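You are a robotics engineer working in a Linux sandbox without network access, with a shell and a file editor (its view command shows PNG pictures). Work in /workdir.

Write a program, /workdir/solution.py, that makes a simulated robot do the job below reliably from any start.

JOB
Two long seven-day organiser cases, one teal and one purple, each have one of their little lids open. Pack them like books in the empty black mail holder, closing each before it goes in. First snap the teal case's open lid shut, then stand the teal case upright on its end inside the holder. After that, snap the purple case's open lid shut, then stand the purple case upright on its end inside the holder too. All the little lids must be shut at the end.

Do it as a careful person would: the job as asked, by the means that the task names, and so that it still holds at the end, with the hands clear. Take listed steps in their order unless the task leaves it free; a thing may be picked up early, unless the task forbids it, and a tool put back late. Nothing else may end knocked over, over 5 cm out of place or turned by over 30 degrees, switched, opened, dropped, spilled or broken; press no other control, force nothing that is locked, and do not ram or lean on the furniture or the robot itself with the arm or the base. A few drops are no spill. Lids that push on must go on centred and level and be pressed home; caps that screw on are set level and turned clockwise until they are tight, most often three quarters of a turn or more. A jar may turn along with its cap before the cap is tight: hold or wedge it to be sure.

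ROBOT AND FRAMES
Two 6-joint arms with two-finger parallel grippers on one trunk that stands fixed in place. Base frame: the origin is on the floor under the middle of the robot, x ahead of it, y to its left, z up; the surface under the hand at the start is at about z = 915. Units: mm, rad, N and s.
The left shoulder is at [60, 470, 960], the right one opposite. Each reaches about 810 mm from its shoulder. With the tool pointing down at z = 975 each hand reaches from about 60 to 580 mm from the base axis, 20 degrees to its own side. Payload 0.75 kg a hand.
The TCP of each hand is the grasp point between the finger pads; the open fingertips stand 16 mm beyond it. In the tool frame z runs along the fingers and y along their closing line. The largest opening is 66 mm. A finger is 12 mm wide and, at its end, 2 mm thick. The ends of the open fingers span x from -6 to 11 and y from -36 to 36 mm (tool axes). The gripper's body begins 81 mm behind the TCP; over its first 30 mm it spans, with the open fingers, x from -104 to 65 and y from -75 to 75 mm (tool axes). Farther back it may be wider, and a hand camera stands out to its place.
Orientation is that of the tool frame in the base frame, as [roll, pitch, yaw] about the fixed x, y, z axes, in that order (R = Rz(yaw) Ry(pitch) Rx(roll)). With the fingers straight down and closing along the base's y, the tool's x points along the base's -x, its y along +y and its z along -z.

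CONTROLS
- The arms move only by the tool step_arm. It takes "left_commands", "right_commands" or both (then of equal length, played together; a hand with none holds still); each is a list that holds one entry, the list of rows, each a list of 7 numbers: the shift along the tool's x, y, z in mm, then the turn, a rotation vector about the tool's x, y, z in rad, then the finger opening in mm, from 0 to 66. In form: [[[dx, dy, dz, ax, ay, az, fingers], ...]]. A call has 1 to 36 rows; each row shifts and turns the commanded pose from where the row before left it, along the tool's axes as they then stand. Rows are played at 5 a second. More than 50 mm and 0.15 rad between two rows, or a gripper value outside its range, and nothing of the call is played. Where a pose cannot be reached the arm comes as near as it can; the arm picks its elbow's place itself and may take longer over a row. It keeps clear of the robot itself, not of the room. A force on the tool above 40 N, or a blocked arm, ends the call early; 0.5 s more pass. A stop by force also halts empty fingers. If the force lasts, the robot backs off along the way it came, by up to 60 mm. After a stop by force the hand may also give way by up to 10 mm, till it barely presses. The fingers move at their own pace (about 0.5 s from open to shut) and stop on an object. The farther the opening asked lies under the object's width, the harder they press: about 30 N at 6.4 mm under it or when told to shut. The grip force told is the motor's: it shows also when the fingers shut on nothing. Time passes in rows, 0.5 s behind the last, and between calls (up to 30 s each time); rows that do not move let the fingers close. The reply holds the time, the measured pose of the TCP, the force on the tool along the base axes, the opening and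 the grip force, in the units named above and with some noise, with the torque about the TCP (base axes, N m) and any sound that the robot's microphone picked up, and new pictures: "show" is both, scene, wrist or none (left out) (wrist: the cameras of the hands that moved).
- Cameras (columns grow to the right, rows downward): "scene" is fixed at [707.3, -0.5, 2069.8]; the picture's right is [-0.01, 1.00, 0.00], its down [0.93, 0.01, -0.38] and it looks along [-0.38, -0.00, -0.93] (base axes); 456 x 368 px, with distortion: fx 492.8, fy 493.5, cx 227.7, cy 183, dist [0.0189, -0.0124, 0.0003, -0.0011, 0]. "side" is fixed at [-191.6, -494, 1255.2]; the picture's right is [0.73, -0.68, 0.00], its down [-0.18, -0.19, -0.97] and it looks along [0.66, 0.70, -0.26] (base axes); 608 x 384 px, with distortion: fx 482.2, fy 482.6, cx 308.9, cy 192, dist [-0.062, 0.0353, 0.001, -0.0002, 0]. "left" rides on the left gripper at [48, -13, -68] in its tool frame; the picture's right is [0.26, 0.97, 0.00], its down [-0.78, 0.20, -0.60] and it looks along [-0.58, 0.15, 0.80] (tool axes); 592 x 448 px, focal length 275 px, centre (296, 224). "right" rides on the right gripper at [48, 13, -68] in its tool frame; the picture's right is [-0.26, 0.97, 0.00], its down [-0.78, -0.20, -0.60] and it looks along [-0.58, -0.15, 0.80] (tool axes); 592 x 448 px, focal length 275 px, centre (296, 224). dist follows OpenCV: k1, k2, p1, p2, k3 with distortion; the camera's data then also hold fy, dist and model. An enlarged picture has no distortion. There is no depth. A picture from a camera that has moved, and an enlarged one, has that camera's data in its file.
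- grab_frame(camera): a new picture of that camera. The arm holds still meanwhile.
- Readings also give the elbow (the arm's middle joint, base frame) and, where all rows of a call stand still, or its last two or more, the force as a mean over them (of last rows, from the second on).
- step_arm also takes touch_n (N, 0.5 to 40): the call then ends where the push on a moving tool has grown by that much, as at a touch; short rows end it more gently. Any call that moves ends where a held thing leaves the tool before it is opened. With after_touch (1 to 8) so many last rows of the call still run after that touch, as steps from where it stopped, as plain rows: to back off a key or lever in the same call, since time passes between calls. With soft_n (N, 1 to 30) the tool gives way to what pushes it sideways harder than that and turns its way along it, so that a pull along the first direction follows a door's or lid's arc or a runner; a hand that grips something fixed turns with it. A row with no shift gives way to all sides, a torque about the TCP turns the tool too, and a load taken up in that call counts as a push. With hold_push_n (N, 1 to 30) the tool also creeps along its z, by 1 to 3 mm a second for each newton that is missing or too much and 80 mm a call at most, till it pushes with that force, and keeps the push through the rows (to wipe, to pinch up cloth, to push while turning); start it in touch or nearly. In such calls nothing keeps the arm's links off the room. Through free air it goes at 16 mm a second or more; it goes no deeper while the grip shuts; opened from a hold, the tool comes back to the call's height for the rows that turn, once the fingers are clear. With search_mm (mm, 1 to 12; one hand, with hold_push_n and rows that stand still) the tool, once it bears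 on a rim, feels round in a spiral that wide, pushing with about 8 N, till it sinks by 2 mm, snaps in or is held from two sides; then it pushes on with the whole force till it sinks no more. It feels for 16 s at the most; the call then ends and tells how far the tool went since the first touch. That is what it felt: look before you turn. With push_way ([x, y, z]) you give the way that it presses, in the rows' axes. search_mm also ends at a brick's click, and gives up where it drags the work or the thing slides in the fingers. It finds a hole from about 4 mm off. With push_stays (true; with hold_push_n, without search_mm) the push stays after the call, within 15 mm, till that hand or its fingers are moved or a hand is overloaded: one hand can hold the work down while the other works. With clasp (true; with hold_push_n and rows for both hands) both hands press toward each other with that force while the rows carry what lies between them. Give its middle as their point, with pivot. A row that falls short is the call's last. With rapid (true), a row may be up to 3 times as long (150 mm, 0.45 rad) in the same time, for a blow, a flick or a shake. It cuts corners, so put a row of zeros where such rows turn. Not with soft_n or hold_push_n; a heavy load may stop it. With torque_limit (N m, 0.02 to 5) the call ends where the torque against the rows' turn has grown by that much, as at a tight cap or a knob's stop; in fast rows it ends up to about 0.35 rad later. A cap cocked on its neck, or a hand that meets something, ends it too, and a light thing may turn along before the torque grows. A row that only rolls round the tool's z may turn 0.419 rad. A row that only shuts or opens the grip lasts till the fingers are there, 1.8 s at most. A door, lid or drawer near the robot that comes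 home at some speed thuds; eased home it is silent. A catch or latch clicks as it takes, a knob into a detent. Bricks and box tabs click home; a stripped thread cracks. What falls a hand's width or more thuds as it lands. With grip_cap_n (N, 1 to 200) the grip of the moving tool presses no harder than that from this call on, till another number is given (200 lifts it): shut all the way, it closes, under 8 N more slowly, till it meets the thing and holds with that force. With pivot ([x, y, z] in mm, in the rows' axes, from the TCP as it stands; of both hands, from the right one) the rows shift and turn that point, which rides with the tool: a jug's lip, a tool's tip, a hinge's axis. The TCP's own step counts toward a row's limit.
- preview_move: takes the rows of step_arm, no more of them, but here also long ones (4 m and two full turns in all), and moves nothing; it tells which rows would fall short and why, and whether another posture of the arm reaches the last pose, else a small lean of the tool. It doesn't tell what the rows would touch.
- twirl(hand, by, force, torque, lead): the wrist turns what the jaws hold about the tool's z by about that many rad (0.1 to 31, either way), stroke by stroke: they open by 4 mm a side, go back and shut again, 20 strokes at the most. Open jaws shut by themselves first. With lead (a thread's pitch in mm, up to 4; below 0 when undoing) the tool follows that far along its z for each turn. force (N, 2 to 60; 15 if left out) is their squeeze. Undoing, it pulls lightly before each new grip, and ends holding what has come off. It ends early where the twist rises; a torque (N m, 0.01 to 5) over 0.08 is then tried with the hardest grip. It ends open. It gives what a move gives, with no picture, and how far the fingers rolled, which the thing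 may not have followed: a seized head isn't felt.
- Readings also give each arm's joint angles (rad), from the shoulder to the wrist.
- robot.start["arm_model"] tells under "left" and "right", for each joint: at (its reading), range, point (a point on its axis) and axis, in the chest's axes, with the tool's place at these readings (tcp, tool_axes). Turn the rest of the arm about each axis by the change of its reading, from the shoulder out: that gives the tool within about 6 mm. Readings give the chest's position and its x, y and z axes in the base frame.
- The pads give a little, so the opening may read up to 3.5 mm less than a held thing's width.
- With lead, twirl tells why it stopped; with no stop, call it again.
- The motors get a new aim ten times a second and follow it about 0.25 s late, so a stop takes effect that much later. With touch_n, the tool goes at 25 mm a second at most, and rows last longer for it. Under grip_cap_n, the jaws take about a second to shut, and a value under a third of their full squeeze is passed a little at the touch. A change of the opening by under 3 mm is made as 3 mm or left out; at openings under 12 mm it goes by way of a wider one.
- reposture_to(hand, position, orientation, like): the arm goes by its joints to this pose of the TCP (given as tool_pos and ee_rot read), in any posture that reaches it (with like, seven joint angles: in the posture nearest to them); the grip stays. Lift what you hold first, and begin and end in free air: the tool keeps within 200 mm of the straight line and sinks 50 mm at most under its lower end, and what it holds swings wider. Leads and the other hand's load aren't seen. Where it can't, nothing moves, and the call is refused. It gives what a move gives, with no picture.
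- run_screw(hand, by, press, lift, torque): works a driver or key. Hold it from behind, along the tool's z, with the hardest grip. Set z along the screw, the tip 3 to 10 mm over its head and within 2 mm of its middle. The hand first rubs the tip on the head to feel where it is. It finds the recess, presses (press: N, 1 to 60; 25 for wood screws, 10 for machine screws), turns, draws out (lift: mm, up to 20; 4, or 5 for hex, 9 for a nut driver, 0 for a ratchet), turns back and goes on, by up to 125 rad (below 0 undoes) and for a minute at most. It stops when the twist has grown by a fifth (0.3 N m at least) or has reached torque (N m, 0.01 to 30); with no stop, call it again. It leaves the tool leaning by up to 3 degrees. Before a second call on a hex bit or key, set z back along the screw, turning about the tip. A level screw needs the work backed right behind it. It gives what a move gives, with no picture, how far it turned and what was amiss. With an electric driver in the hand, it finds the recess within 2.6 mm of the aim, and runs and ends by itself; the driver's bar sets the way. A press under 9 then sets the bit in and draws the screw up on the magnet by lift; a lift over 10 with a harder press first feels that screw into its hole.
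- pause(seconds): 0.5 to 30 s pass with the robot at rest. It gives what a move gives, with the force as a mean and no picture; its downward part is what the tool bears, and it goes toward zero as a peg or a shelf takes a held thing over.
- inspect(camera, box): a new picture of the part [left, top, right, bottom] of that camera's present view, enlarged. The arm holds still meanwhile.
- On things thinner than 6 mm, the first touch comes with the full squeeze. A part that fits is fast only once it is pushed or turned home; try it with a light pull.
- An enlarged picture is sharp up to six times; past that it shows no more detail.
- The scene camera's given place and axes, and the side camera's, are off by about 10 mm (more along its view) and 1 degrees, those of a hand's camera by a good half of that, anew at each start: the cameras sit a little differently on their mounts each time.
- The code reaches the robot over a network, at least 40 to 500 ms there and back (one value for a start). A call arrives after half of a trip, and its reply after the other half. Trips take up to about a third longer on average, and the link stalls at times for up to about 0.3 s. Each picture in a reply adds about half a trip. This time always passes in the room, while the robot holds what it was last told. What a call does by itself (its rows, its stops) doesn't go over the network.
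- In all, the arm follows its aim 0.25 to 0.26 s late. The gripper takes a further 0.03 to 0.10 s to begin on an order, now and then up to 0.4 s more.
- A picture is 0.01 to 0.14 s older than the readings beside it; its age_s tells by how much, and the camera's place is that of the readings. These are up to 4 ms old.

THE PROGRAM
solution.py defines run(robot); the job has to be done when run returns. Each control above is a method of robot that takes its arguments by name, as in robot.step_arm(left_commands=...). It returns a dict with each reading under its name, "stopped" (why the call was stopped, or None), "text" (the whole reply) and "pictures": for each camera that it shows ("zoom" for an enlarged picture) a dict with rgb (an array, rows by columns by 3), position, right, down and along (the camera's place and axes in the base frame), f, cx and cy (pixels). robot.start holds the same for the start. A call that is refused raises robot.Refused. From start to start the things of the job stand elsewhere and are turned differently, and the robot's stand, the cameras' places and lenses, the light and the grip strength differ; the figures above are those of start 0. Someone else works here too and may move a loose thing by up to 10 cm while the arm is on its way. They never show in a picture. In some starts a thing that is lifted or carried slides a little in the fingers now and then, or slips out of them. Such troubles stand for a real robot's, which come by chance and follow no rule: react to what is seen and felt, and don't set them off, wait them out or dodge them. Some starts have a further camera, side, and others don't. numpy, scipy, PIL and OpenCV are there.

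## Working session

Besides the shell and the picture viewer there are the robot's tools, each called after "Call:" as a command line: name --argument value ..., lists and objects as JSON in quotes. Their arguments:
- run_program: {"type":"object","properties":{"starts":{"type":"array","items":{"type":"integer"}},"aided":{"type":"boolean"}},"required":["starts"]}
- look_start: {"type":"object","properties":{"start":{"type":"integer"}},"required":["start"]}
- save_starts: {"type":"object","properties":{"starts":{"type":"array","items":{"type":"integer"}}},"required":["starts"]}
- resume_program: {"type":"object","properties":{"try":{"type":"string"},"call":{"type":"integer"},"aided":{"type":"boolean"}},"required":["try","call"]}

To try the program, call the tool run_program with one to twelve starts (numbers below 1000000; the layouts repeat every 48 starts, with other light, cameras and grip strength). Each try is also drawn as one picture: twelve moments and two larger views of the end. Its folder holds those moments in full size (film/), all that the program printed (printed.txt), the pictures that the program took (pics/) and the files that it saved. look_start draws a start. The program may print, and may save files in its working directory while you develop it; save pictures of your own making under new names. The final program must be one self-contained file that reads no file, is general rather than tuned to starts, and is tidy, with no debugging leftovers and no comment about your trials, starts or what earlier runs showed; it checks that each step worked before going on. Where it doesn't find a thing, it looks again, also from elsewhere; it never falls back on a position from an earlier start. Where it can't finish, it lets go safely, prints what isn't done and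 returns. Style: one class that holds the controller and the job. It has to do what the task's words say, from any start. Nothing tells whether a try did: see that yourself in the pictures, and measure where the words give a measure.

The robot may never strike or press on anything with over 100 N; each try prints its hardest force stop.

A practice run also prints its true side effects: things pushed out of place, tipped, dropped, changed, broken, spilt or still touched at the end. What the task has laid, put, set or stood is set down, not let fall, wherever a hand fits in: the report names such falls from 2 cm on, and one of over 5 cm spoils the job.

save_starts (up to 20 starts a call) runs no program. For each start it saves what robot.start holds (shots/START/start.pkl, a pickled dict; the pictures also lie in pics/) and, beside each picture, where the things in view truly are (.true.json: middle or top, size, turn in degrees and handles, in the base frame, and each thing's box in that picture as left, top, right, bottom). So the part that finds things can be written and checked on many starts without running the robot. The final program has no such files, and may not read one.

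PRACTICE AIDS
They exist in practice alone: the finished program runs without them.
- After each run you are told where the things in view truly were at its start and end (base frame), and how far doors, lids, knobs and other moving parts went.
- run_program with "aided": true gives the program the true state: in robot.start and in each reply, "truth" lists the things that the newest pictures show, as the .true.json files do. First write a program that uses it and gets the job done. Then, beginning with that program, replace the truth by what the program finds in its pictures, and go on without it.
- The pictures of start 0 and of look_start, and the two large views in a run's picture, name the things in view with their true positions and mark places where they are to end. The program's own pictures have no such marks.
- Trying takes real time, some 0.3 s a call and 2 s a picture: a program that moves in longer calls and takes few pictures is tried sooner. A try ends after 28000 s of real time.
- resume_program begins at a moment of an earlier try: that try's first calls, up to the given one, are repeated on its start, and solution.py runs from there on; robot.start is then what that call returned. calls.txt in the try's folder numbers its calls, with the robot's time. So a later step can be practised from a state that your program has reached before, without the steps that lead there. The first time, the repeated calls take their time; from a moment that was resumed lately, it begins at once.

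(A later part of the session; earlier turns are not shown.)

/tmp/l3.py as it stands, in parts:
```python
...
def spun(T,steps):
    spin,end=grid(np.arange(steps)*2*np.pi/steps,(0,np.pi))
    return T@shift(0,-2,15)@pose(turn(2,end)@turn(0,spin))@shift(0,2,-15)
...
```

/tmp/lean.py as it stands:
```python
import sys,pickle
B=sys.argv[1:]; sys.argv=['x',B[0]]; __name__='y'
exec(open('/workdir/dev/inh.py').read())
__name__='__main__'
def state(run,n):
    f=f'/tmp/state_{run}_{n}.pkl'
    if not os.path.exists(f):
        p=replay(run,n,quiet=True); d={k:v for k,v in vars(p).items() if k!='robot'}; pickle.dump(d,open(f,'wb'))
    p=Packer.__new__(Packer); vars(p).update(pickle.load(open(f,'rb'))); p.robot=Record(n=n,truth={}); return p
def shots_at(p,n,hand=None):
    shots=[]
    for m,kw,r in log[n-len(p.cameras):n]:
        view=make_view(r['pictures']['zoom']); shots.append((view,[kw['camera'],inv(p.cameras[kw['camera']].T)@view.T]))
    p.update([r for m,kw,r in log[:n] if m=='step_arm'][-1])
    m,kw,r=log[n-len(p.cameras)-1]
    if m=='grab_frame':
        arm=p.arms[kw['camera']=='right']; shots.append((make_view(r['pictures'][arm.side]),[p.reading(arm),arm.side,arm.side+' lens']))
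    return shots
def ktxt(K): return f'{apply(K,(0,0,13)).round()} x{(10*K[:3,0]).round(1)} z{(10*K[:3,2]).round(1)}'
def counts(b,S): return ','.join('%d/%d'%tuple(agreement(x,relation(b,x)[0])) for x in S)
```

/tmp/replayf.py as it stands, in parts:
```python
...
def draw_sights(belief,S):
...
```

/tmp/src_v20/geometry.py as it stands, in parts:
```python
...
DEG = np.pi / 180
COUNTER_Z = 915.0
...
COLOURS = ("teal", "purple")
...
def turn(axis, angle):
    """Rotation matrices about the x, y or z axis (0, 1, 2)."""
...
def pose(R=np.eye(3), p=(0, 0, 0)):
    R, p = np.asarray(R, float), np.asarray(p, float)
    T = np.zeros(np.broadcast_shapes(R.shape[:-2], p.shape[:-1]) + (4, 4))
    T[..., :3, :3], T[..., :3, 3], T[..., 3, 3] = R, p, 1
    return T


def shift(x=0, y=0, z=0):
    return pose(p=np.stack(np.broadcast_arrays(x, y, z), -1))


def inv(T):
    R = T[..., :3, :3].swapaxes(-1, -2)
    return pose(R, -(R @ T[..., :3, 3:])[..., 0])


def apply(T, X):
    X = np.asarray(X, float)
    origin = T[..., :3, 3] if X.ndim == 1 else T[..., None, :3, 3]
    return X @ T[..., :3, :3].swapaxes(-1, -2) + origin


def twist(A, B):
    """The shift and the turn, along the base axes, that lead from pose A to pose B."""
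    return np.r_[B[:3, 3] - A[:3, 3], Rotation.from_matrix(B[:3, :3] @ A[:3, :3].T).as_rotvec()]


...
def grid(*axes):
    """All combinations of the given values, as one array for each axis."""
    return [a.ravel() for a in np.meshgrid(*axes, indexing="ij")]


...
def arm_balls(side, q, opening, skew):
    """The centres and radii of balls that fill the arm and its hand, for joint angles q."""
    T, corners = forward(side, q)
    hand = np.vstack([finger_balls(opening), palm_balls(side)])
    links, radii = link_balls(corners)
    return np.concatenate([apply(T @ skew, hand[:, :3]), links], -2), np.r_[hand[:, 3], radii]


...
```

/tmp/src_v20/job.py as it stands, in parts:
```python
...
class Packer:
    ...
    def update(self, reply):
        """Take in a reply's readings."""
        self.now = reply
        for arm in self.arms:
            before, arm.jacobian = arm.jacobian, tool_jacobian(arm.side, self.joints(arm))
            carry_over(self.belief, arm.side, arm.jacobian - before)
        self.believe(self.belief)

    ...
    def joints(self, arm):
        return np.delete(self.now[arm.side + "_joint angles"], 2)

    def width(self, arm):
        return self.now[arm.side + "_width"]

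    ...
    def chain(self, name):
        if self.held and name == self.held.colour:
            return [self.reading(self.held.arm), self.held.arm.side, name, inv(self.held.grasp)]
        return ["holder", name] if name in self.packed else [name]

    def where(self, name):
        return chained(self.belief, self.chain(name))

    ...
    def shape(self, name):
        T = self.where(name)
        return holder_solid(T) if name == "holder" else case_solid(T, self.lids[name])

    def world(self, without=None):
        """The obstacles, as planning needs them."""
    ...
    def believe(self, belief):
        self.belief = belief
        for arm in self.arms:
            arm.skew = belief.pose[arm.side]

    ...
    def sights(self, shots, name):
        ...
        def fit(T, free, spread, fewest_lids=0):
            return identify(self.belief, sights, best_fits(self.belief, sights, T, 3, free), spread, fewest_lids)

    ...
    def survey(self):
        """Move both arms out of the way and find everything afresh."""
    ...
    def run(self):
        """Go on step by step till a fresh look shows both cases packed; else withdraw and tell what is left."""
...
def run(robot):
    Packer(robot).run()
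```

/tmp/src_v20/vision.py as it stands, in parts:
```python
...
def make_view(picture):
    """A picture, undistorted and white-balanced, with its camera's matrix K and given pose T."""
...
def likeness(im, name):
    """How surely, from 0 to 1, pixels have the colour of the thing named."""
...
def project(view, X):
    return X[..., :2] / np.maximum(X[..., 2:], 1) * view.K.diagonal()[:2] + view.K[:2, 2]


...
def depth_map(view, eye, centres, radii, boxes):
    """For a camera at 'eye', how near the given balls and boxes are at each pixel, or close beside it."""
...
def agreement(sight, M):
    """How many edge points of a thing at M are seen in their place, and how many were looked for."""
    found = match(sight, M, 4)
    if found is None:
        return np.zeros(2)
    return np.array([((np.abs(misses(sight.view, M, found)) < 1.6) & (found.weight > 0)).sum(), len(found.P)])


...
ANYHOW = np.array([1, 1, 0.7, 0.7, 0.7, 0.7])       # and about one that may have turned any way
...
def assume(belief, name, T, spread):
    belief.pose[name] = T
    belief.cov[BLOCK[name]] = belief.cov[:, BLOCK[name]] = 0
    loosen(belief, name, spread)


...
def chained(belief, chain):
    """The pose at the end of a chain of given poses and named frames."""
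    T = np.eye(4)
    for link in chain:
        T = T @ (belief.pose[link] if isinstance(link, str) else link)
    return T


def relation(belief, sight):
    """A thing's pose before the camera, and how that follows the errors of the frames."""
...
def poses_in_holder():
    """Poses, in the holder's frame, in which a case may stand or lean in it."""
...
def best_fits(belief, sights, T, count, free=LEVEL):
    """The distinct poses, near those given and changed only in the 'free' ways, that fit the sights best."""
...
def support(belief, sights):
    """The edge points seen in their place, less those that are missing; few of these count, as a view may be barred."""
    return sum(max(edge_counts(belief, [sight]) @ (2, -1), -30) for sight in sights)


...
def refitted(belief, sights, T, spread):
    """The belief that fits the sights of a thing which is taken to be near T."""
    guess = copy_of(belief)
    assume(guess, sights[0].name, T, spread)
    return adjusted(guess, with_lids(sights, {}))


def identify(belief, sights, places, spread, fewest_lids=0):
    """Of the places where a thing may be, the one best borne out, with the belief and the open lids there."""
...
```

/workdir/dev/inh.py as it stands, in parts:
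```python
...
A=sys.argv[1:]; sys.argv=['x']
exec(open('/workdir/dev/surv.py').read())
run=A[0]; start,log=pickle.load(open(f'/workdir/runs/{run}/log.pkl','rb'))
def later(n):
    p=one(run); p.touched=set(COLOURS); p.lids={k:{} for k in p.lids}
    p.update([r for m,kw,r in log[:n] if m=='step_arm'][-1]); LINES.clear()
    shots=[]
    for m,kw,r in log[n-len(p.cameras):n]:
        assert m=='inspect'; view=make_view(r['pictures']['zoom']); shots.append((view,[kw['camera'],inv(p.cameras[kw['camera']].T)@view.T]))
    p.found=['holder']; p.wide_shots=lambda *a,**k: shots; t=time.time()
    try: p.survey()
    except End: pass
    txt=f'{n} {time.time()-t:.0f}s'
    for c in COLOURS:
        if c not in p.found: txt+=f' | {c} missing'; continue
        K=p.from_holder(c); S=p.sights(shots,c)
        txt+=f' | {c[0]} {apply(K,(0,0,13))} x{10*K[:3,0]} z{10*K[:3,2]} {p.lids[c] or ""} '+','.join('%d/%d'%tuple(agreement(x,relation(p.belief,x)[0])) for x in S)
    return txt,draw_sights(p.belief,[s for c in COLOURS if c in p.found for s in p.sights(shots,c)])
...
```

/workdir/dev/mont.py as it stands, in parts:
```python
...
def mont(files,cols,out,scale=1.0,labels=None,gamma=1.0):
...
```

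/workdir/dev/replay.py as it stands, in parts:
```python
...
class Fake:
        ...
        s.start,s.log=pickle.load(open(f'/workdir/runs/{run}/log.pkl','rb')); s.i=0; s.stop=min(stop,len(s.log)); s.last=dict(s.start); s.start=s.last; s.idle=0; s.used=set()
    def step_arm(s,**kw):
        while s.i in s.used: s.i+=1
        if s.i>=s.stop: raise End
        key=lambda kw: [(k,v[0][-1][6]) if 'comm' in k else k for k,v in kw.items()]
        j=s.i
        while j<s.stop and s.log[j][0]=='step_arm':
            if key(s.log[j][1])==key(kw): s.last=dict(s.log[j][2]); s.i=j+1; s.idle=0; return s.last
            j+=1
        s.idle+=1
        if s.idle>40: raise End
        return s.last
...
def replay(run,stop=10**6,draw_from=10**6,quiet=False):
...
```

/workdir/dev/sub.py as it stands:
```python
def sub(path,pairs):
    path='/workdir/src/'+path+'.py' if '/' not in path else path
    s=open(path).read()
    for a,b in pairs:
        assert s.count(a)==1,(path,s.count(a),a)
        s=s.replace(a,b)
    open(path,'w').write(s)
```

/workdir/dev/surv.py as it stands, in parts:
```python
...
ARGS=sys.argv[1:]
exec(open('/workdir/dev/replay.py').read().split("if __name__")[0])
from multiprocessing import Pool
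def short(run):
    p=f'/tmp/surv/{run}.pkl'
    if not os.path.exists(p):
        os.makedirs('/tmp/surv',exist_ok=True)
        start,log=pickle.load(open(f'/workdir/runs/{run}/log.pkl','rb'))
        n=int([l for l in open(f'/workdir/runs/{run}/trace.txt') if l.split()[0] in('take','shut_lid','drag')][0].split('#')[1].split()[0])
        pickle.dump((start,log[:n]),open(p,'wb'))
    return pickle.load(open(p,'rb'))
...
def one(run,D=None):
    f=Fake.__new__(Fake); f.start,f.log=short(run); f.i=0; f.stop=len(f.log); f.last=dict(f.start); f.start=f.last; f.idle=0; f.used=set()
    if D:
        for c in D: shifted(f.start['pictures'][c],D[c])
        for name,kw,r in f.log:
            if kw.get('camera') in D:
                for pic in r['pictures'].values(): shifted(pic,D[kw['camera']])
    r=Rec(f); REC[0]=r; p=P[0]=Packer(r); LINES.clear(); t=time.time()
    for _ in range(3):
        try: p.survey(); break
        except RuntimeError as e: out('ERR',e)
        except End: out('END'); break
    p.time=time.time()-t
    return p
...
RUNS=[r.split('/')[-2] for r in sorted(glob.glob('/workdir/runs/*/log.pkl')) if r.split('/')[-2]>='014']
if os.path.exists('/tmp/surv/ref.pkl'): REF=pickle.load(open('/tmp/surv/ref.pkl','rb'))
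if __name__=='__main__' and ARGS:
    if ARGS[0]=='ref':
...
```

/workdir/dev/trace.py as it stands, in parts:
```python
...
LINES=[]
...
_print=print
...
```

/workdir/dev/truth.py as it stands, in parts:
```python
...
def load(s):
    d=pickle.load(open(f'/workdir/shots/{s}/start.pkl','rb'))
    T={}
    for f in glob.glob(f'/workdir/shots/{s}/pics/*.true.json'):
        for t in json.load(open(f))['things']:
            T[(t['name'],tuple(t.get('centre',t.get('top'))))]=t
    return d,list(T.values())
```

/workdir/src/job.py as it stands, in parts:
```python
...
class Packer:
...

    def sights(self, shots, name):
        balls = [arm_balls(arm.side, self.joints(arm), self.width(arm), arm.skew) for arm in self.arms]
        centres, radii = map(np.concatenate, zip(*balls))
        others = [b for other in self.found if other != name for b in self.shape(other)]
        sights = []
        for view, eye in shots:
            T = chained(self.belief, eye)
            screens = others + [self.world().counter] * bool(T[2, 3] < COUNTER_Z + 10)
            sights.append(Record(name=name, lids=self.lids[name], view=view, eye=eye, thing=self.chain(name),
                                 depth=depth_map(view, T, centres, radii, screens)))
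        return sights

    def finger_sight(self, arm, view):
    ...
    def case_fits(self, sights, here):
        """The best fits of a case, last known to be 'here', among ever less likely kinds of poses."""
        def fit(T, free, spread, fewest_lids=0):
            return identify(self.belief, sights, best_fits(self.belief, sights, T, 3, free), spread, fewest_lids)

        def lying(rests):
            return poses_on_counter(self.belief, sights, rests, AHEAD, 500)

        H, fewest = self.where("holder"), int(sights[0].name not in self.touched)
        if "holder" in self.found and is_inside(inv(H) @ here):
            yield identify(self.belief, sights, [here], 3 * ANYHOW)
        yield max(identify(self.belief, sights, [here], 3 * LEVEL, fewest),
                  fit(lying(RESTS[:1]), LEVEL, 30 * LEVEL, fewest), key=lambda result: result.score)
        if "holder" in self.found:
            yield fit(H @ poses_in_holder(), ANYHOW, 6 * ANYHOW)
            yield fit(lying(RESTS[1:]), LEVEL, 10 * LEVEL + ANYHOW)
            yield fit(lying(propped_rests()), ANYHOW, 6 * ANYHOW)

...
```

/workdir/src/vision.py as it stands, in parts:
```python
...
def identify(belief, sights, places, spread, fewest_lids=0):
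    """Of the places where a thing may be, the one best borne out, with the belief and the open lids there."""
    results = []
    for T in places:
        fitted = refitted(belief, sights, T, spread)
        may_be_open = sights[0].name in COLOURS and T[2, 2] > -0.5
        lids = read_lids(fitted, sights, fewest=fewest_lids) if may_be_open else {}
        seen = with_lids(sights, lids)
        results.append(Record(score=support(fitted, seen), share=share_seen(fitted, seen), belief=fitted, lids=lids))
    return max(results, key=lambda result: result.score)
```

View /tmp/a.png

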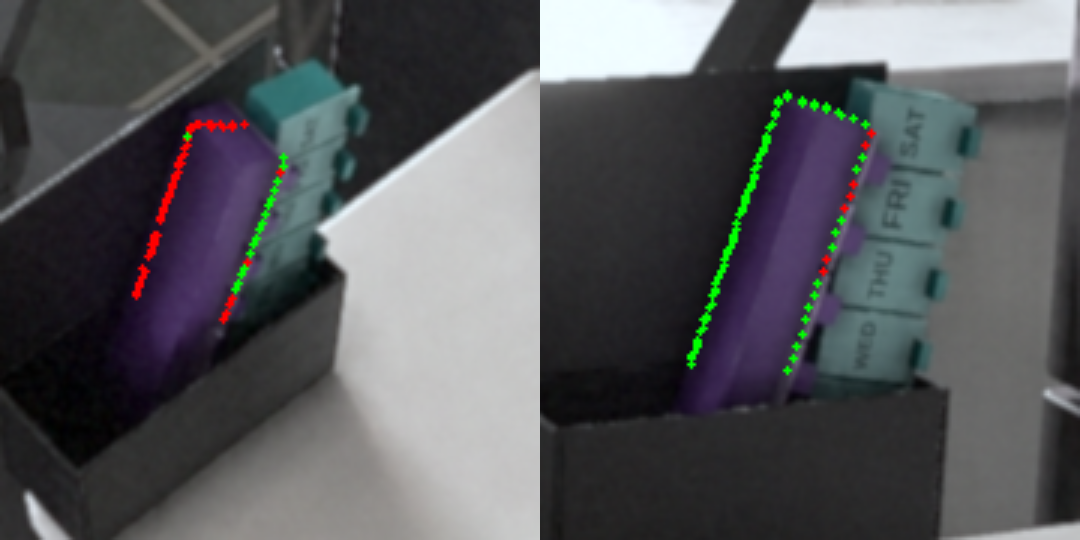

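```bash
cd /workdir; export OMP_NUM_THREADS=1 OPENBLAS_NUM_THREADS=1; cat > /tmp/l4.py <<'E'
exec(open('/tmp/lean.py').read())
p=state(B[0],576); shots=shots_at(p,578); H=p.where('holder')
def mk(c,x,z):
    x=np.array(x)/np.linalg.norm(x); z=np.array(z)-x*(x@z); z/=np.linalg.norm(z); return H@pose(np.c_[x,np.cross(z,x),z],c)@shift(z=-13)
p.packed=[]; p.found=['holder','purple']; assume(p.belief,'purple',mk((15,9,122),(-3.1,0,-9.5),(9.5,-.2,-3.1)),ANYHOW)
assume(p.belief,'teal',H,ANYHOW); S=p.sights(shots,'teal'); p.believe(refitted(p.belief,S,mk((67,0,126),(2.2,.5,9.7),(-.5,-10,.6)),3*ANYHOW)); p.found=['holder','teal']
S=p.sights(shots,'purple'); ims=[]
for cen,z in(((15,9,122),(9.5,-.2,-3.1)),((15,9,122),(9.5,2,-3.1))):
    b=refitted(p.belief,S,mk(cen,(-3.1,0,-9.5),z),3*ANYHOW); _print(ktxt(inv(b.pose['holder'])@b.pose['purple']),counts(b,S)); ims+=draw_sights(b,S)
ims+=[cv2.cvtColor((255*likeness(s.view.im,'purple')).astype(np.uint8),cv2.COLOR_GRAY2BGR) for s in S]
mont([cv2.resize(i[30:170,130:270],None,fx=3.2,fy=3.2) for i in (ims[0],ims[2],ims[4],ims[1],ims[3],ims[5])],3,'/tmp/a.png',1)
E
timeout 550 python -W ignore /tmp/l4.py 020_start376
```

```text
[ 15.   9. 122.] x[-3.1 -0.  -9.5] z[ 9.5 -0.2 -3.1] 19/74,107/132
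[ 14.   9. 122.] x[-3.  -0.2 -9.5] z[ 9.4  1.9 -3. ] 19/45,57/115
```

View /tmp/a.png

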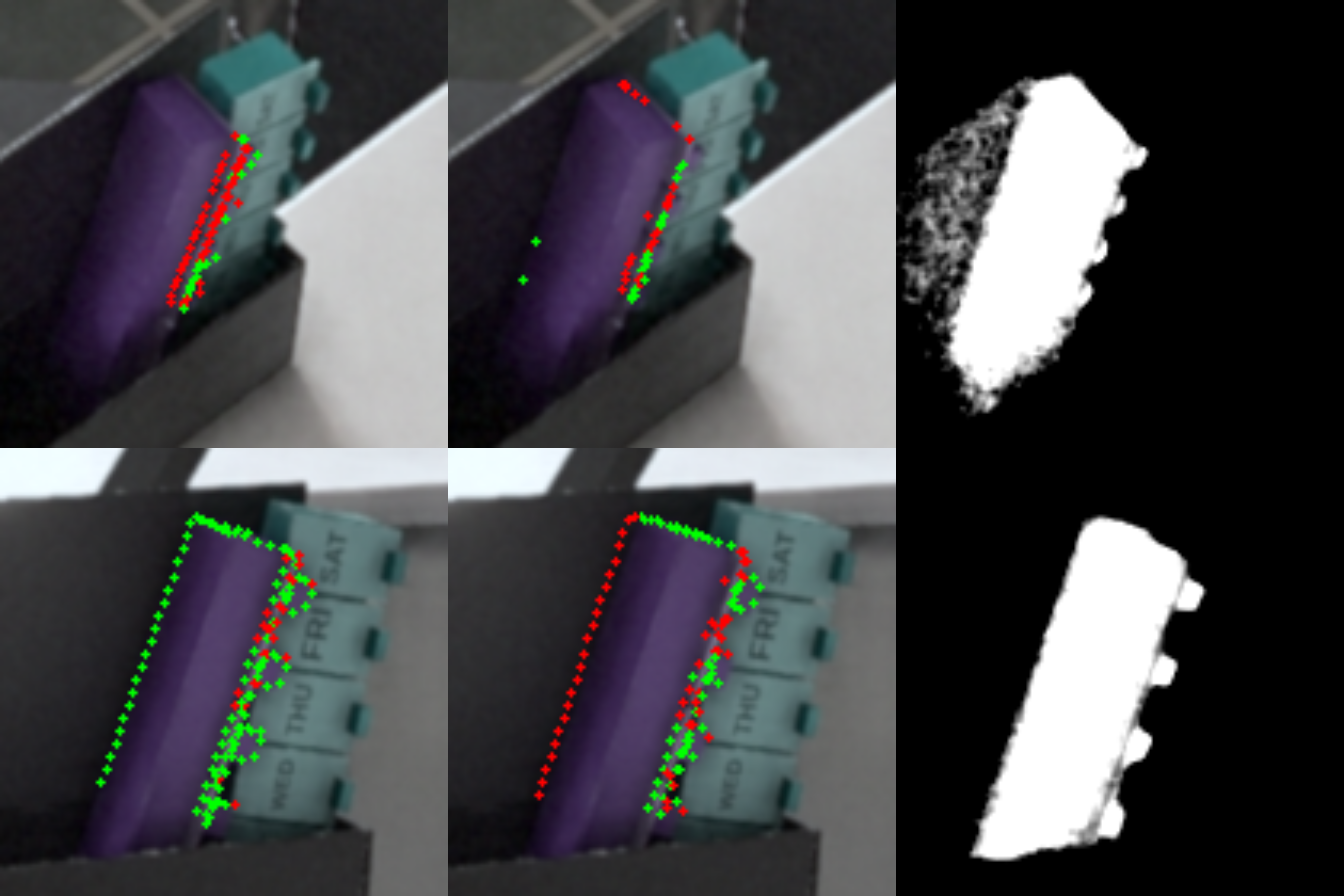

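```bash
cd /workdir; cat dev/sub.py; cat > /tmp/e1.py <<'E'
import sys; sys.path.insert(0,'/workdir/dev')
from sub import sub
sub('job',[
('''    def sights(self, shots, name):
        balls = [arm_balls(arm.side, self.joints(arm), self.width(arm), arm.skew) for arm in self.arms]
        centres, radii = map(np.concatenate, zip(*balls))
        others = [b for other in self.found if other != name for b in self.shape(other)]
        sights = []
        for view, eye in shots:
            T = chained(self.belief, eye)
            screens = others + [self.world().counter] * bool(T[2, 3] < COUNTER_Z + 10)
            sights.append(Record(name=name, lids=self.lids[name], view=view, eye=eye, thing=self.chain(name),
                                 depth=depth_map(view, T, centres, radii, screens)))
        return sights
''','''    def screens(self, name, eye):
        """The boxes that may hide a thing from a camera at 'eye'; the holder's plate does so only from behind."""
        boxes = [b for colour in COLOURS if colour != name and colour in self.found for b in self.shape(colour)]
        if name != "holder" and "holder" in self.found:
            pocket, plate = self.shape("holder")
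            boxes += [pocket] + [plate] * bool(apply(inv(plate[0]), eye)[1] > -20)
        return boxes + [self.world().counter] * bool(eye[2] < COUNTER_Z + 10)

    def sights(self, shots, name):
        balls = [arm_balls(arm.side, self.joints(arm), self.width(arm), arm.skew) for arm in self.arms]
        centres, radii = map(np.concatenate, zip(*balls))
        sights = []
        for view, eye in shots:
            T = chained(self.belief, eye)
            sights.append(Record(name=name, lids=self.lids[name], view=view, eye=eye, thing=self.chain(name),
                                 depth=depth_map(view, T, centres, radii, self.screens(name, T[:3, 3]))))
        return sights
'''),
('''            yield fit(H @ poses_in_holder(), ANYHOW, 6 * ANYHOW)
''','''            yield best_spin(self.belief, sights, fit(H @ poses_in_holder(), ANYHOW, 6 * ANYHOW))
'''),
])
sub('vision',[
('''    return max(results, key=lambda result: result.score)
''','''    return max(results, key=lambda result: result.score)


def best_spin(belief, sights, best):
    """Better a fit of a case that stands or leans: its outline tells where its long axis is, but not how it faces."""
    spin, end = grid(np.arange(0, 360, 24) * DEG, (0, np.pi))
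    spins = shift(0, -2, 15) @ pose(turn(2, end) @ turn(0, spin)) @ shift(0, 2, -15)
    for _ in range(3):
        other = identify(belief, sights, best.belief.pose[sights[0].name] @ spins, 6 * ANYHOW)
        if other.score < best.score + 5:
            break
        best = other
    return best
''')])
E
python /tmp/e1.py; cat > dev/final.py <<'E'
# final.py [filters]: global search for both cases in the last survey of logged runs; compares with what the run tracked
import sys,re
F=sys.argv[1:]; sys.argv=['x']
exec(open('/workdir/dev/surv.py').read().replace("/workdir/dev/replay.py",os.environ.get('RP',"/workdir/dev/replay.py")) if 'os' in dir() else open('/workdir/dev/surv.py').read())
def parse(l):
    v=np.array(re.search(r'\((.*?)\)',l).group(1).replace('|',' ').split(),float); return pose(Rotation.from_rotvec(v[3:]*DEG).as_matrix(),v[:3])
def ktxt(K): return f'{apply(K,(0,0,13)).round()} x{(10*K[:3,0]).round()} z{(10*K[:3,2]).round()}'
def last(run):
    L=open(f'/workdir/runs/{run}/trace.txt').read().split('\n'); f={c:[l for l in L if l.startswith('  found '+c)][-1] for c in COLOURS}
    if not all('PACKED' in l for l in f.values()): return None
    n=int(f['purple'].split('#')[1].split()[0]); start,log=pickle.load(open(f'/workdir/runs/{run}/log.pkl','rb'))
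    p=one(run); p.touched=set(COLOURS); p.lids={k:{} for k in p.lids}
    p.update([r for m,kw,r in log[:n] if m=='step_arm'][-1]); LINES.clear(); shots=[]
    for m,kw,r in log[n-len(p.cameras):n]:
        view=make_view(r['pictures']['zoom']); shots.append((view,[kw['camera'],inv(p.cameras[kw['camera']].T)@view.T]))
    p.found=['holder']; p.wide_shots=lambda *a,**k: shots; t=time.time()
    try: p.survey()
    except End: pass
    txt=f'{run[:3]}_{run[9:]} {time.time()-t:3.0f}s'; bad=0
    for c in COLOURS:
        if c not in p.found: txt+=f' | {c} missing'; bad+=1; continue
        K=parse(f[c]); T=p.where(c); ang=np.linalg.norm(twist(K,T)[3:])/DEG; S=p.sights(shots,c); b=ang>10 or c not in p.packed; bad+=b
        txt+=f" | {c[0]} {'BAD ' if b else ''}{ang:.0f}deg {'' if c in p.packed else 'UNPACKED '}{p.lids[c] or ''} "+','.join('%d/%d'%tuple(agreement(x,relation(p.belief,x)[0])) for x in S)+' was '+f[c].split('PACKED')[1].split()[0]
    return txt,bad
if __name__=='__main__':
    R=[x for x in RUNS if x>='017' and (not F or any(f in x for f in F))]; tot=[]
    for r in Pool(2).imap(last,R,1):
        if r: _print(r[0],flush=True); tot.append(r[1])
    _print(sum(tot),'bad of',2*len(tot))
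E
sed -i "s#^exec(open('/workdir/dev/surv.py').read().replace.*#exec(open('/workdir/dev/surv.py').read())#" dev/final.py
export OMP_NUM_THREADS=1 OPENBLAS_NUM_THREADS=1; timeout 560 python -W ignore dev/final.py 021_ 020_start37
```

```text
def sub(path,pairs):
    path='/workdir/src/'+path+'.py' if '/' not in path else path
    s=open(path).read()
    for a,b in pairs:
        assert s.count(a)==1,(path,s.count(a),a)
        s=s.replace(a,b)
    open(path,'w').write(s)
020_371  76s | t 1deg  19/19,159/193 was 19/19,159/193 | p 0deg  45/51,187/195 was 45/51,186/195
020_372  57s | t 9deg  72/111,0/0 was 79/95,14/14 | p 3deg  99/113,0/0 was 99/108,0/0
020_373  99s | t BAD 177deg  100/145,16/32 was 34/47,51/56 | p 2deg  100/101,197/198 was 78/91,196/197
020_374  82s | t BAD 179deg  5/34,103/106 was 34/48,123/148 | p 1deg  27/36,131/135 was 28/37,131/135
020_377 111s | t 1deg  107/121,141/159 was 94/118,135/156 | p BAD 176deg  5/33,89/98 was 22/33,82/107
020_379 106s | t 0deg  109/156,185/192 was 110/157,186/192 | p 3deg  114/153,187/195 was 122/159,185/196
021_384  81s | t 1deg  17/40,179/197 was 18/40,181/199 | p 1deg  19/29,194/196 was 19/32,191/195
021_385 111s | t BAD 120deg  2/17,80/82 was 14/19,81/109 | p BAD 174deg  16/22,93/95 was 24/24,124/154
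021_386  85s | t 1deg  134/181,64/87 was 133/168,62/93 | p 0deg  76/95,146/152 was 76/98,144/152
021_388  68s | t 1deg  74/80,96/115 was 88/95,90/113 | p 2deg  105/135,91/101 was 107/135,89/102
```

```bash
cd /workdir; cat > /tmp/e2.py <<'E'
import sys; sys.path.insert(0,'/workdir/dev')
from sub import sub
s=open('/workdir/src/vision.py').read()
s=s[:s.index('def best_spin')]+'''def spun(belief, sights, T):
    """The best fitting pose of a case about the same long axis as at T; a rough fit can't tell how it faces."""
    spin, end = grid(np.arange(0, 360, 24) * DEG, (0, np.pi))
    spins, score = shift(0, -2, 15) @ pose(turn(2, end) @ turn(0, spin)) @ shift(0, 2, -15), -np.inf
    for _ in range(3):
        fits = [refitted(belief, sights, place, 6 * ANYHOW) for place in T @ spins]
        scores = [support(fit, sights) for fit in fits]
        if max(scores) < score + 5:
            break
        T, score = fits[np.argmax(scores)].pose[sights[0].name], max(scores)
    return T
'''
open('/workdir/src/vision.py','w').write(s)
sub('job',[('''            yield best_spin(self.belief, sights, fit(H @ poses_in_holder(), ANYHOW, 6 * ANYHOW))
''','''            leaning = fit(H @ poses_in_holder(), ANYHOW, 6 * ANYHOW).belief.pose[sights[0].name]
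            yield identify(self.belief, sights, [spun(self.belief, sights, leaning)], 2 * ANYHOW)
''')])
E
python /tmp/e2.py; cat > /tmp/l5.py <<'E'
import sys; X=sys.argv[1:]; sys.argv=['x']; __name__='y'
exec(open('/workdir/dev/final.py').read())
def job(a):
    run,c=a.split(':'); run=[r for r in RUNS if run in r and r>'020'][0]
    L=open(f'/workdir/runs/{run}/trace.txt').read().split('\n'); f={c:[l for l in L if l.startswith('  found '+c)][-1] for c in COLOURS}
    n=int(f['purple'].split('#')[1].split()[0]); start,log=pickle.load(open(f'/workdir/runs/{run}/log.pkl','rb'))
    p=one(run); p.touched=set(COLOURS); p.lids={k:{} for k in p.lids}
    p.update([r for m,kw,r in log[:n] if m=='step_arm'][-1]); shots=[]
    for m,kw,r in log[n-len(p.cameras):n]:
        view=make_view(r['pictures']['zoom']); shots.append((view,[kw['camera'],inv(p.cameras[kw['camera']].T)@view.T]))
    p.found=['holder']; H=p.where('holder'); assume(p.belief,c,H,ANYHOW); S=p.sights(shots,c); txt=a+'\n'
    def show(tag,b): return f"  {tag} {ktxt(inv(b.pose['holder'])@b.pose[c])} {support(b,S)} "+','.join('%d/%d'%tuple(agreement(x,relation(b,x)[0])) for x in S)+'\n'
    b=refitted(p.belief,S,parse(f[c]),6*ANYHOW); txt+=show('true',b); ims=draw_sights(b,S)
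    T=best_fits(p.belief,S,H@poses_in_holder(),3,ANYHOW); r=identify(p.belief,S,T,6*ANYHOW); txt+=show('rough',r.belief); t=time.time()
    b=refitted(p.belief,S,spun(p.belief,S,r.belief.pose[c]),2*ANYHOW); txt+=show(f'spun {time.time()-t:.0f}s',b); ims+=draw_sights(b,S)
    out=[]
    for im,s in zip(ims,S+S):
        u=project(s.view,apply(relation(b,s)[0],(0,0,13))); u=np.clip(u+(0,-15),70,s.view.size-70).astype(int); out.append(cv2.resize(im[u[1]-70:u[1]+70,u[0]-70:u[0]+70],None,fx=2.3,fy=2.3))
    return txt,out
ims=[]
for txt,im in Pool(2).imap(job,X,1): _print(txt,end=''); ims+=im
mont(ims,4,'/tmp/a.png',1)
E
export OMP_NUM_THREADS=1 OPENBLAS_NUM_THREADS=1; timeout 560 python -W ignore /tmp/l5.py 373:teal 374:teal 377:purple 385:teal
```

```text
Traceback (most recent call last):
  File "/tmp/l5.py", line 21, in <module>
    for txt,im in Pool(2).imap(job,X,1): _print(txt,end=''); ims+=im
                  ~~~~~~~~~~~~^^^^^^^^^
_pickle.PicklingError: Can't pickle <function job at 0x7f1d26698f40>: import of module 'y' failed
```

View /tmp/a.png

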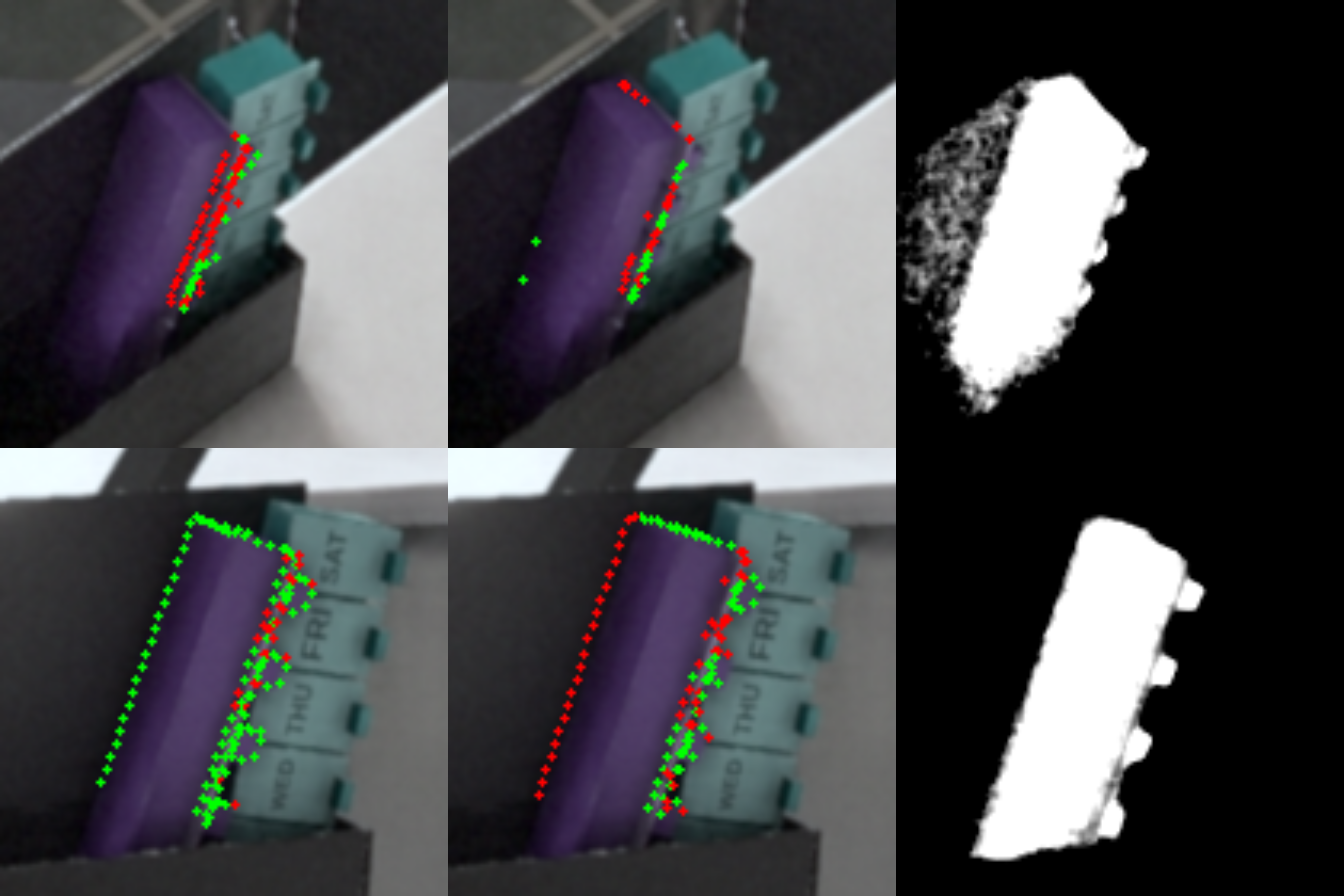

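```bash
cd /workdir; sed -i "s#^def job(a):#__name__='__main__'\ndef job(a):#" /tmp/l5.py; export OMP_NUM_THREADS=1 OPENBLAS_NUM_THREADS=1; timeout 560 python -W ignore /tmp/l5.py 373:teal 374:teal 377:purple 385:teal
```

```text
373:teal
  true [ 69.  10. 123.] x[  0.  -0. -10.] z[ -0. -10.   0.] 49 24/39,41/42
  rough [ 65.   9. 132.] x[  0.   0. -10.] z[6. 8. 0.] 0 8/31,16/17
  spun 20s [ 75.  23. 137.] x[-1. -1. 10.] z[-9.  5. -0.] 54 96/137,16/33
374:teal
  true [-30.   8. 123.] x[ -0.  -0. -10.] z[  0. -10.   0.] 128 32/46,133/156
  rough [-50.   4. 129.] x[ -1.  -1. -10.] z[ 9.  4. -1.] 2 4/32,80/134
  spun 12s [-45.  -4. 128.] x[ -1.  -1. -10.] z[ 0. 10. -1.] 76 5/34,103/106
377:purple
  true [ 60.   7. 124.] x[  0.  -0. -10.] z[  0. -10.   0.] 54 29/30,85/144
  rough [ 57.   6. 126.] x[ -0.  -0. -10.] z[  1. -10.   0.] -2 12/26,66/132
  spun 12s [ 58.   5. 124.] x[ -0.  -0. -10.] z[  1. -10.   0.] 54 24/32,93/148
385:teal
  true [ 28.   6. 123.] x[-0.  0. 10.] z[-7. -8.  0.] -10 13/19,87/191
  rough [ 28.  -8. 127.] x[-1. -0. 10.] z[8. 5. 1.] 63 6/21,106/140
  spun 20s [ 26.  -6. 124.] x[-0.  0. 10.] z[10. -2.  0.] 81 2/17,98/102
```

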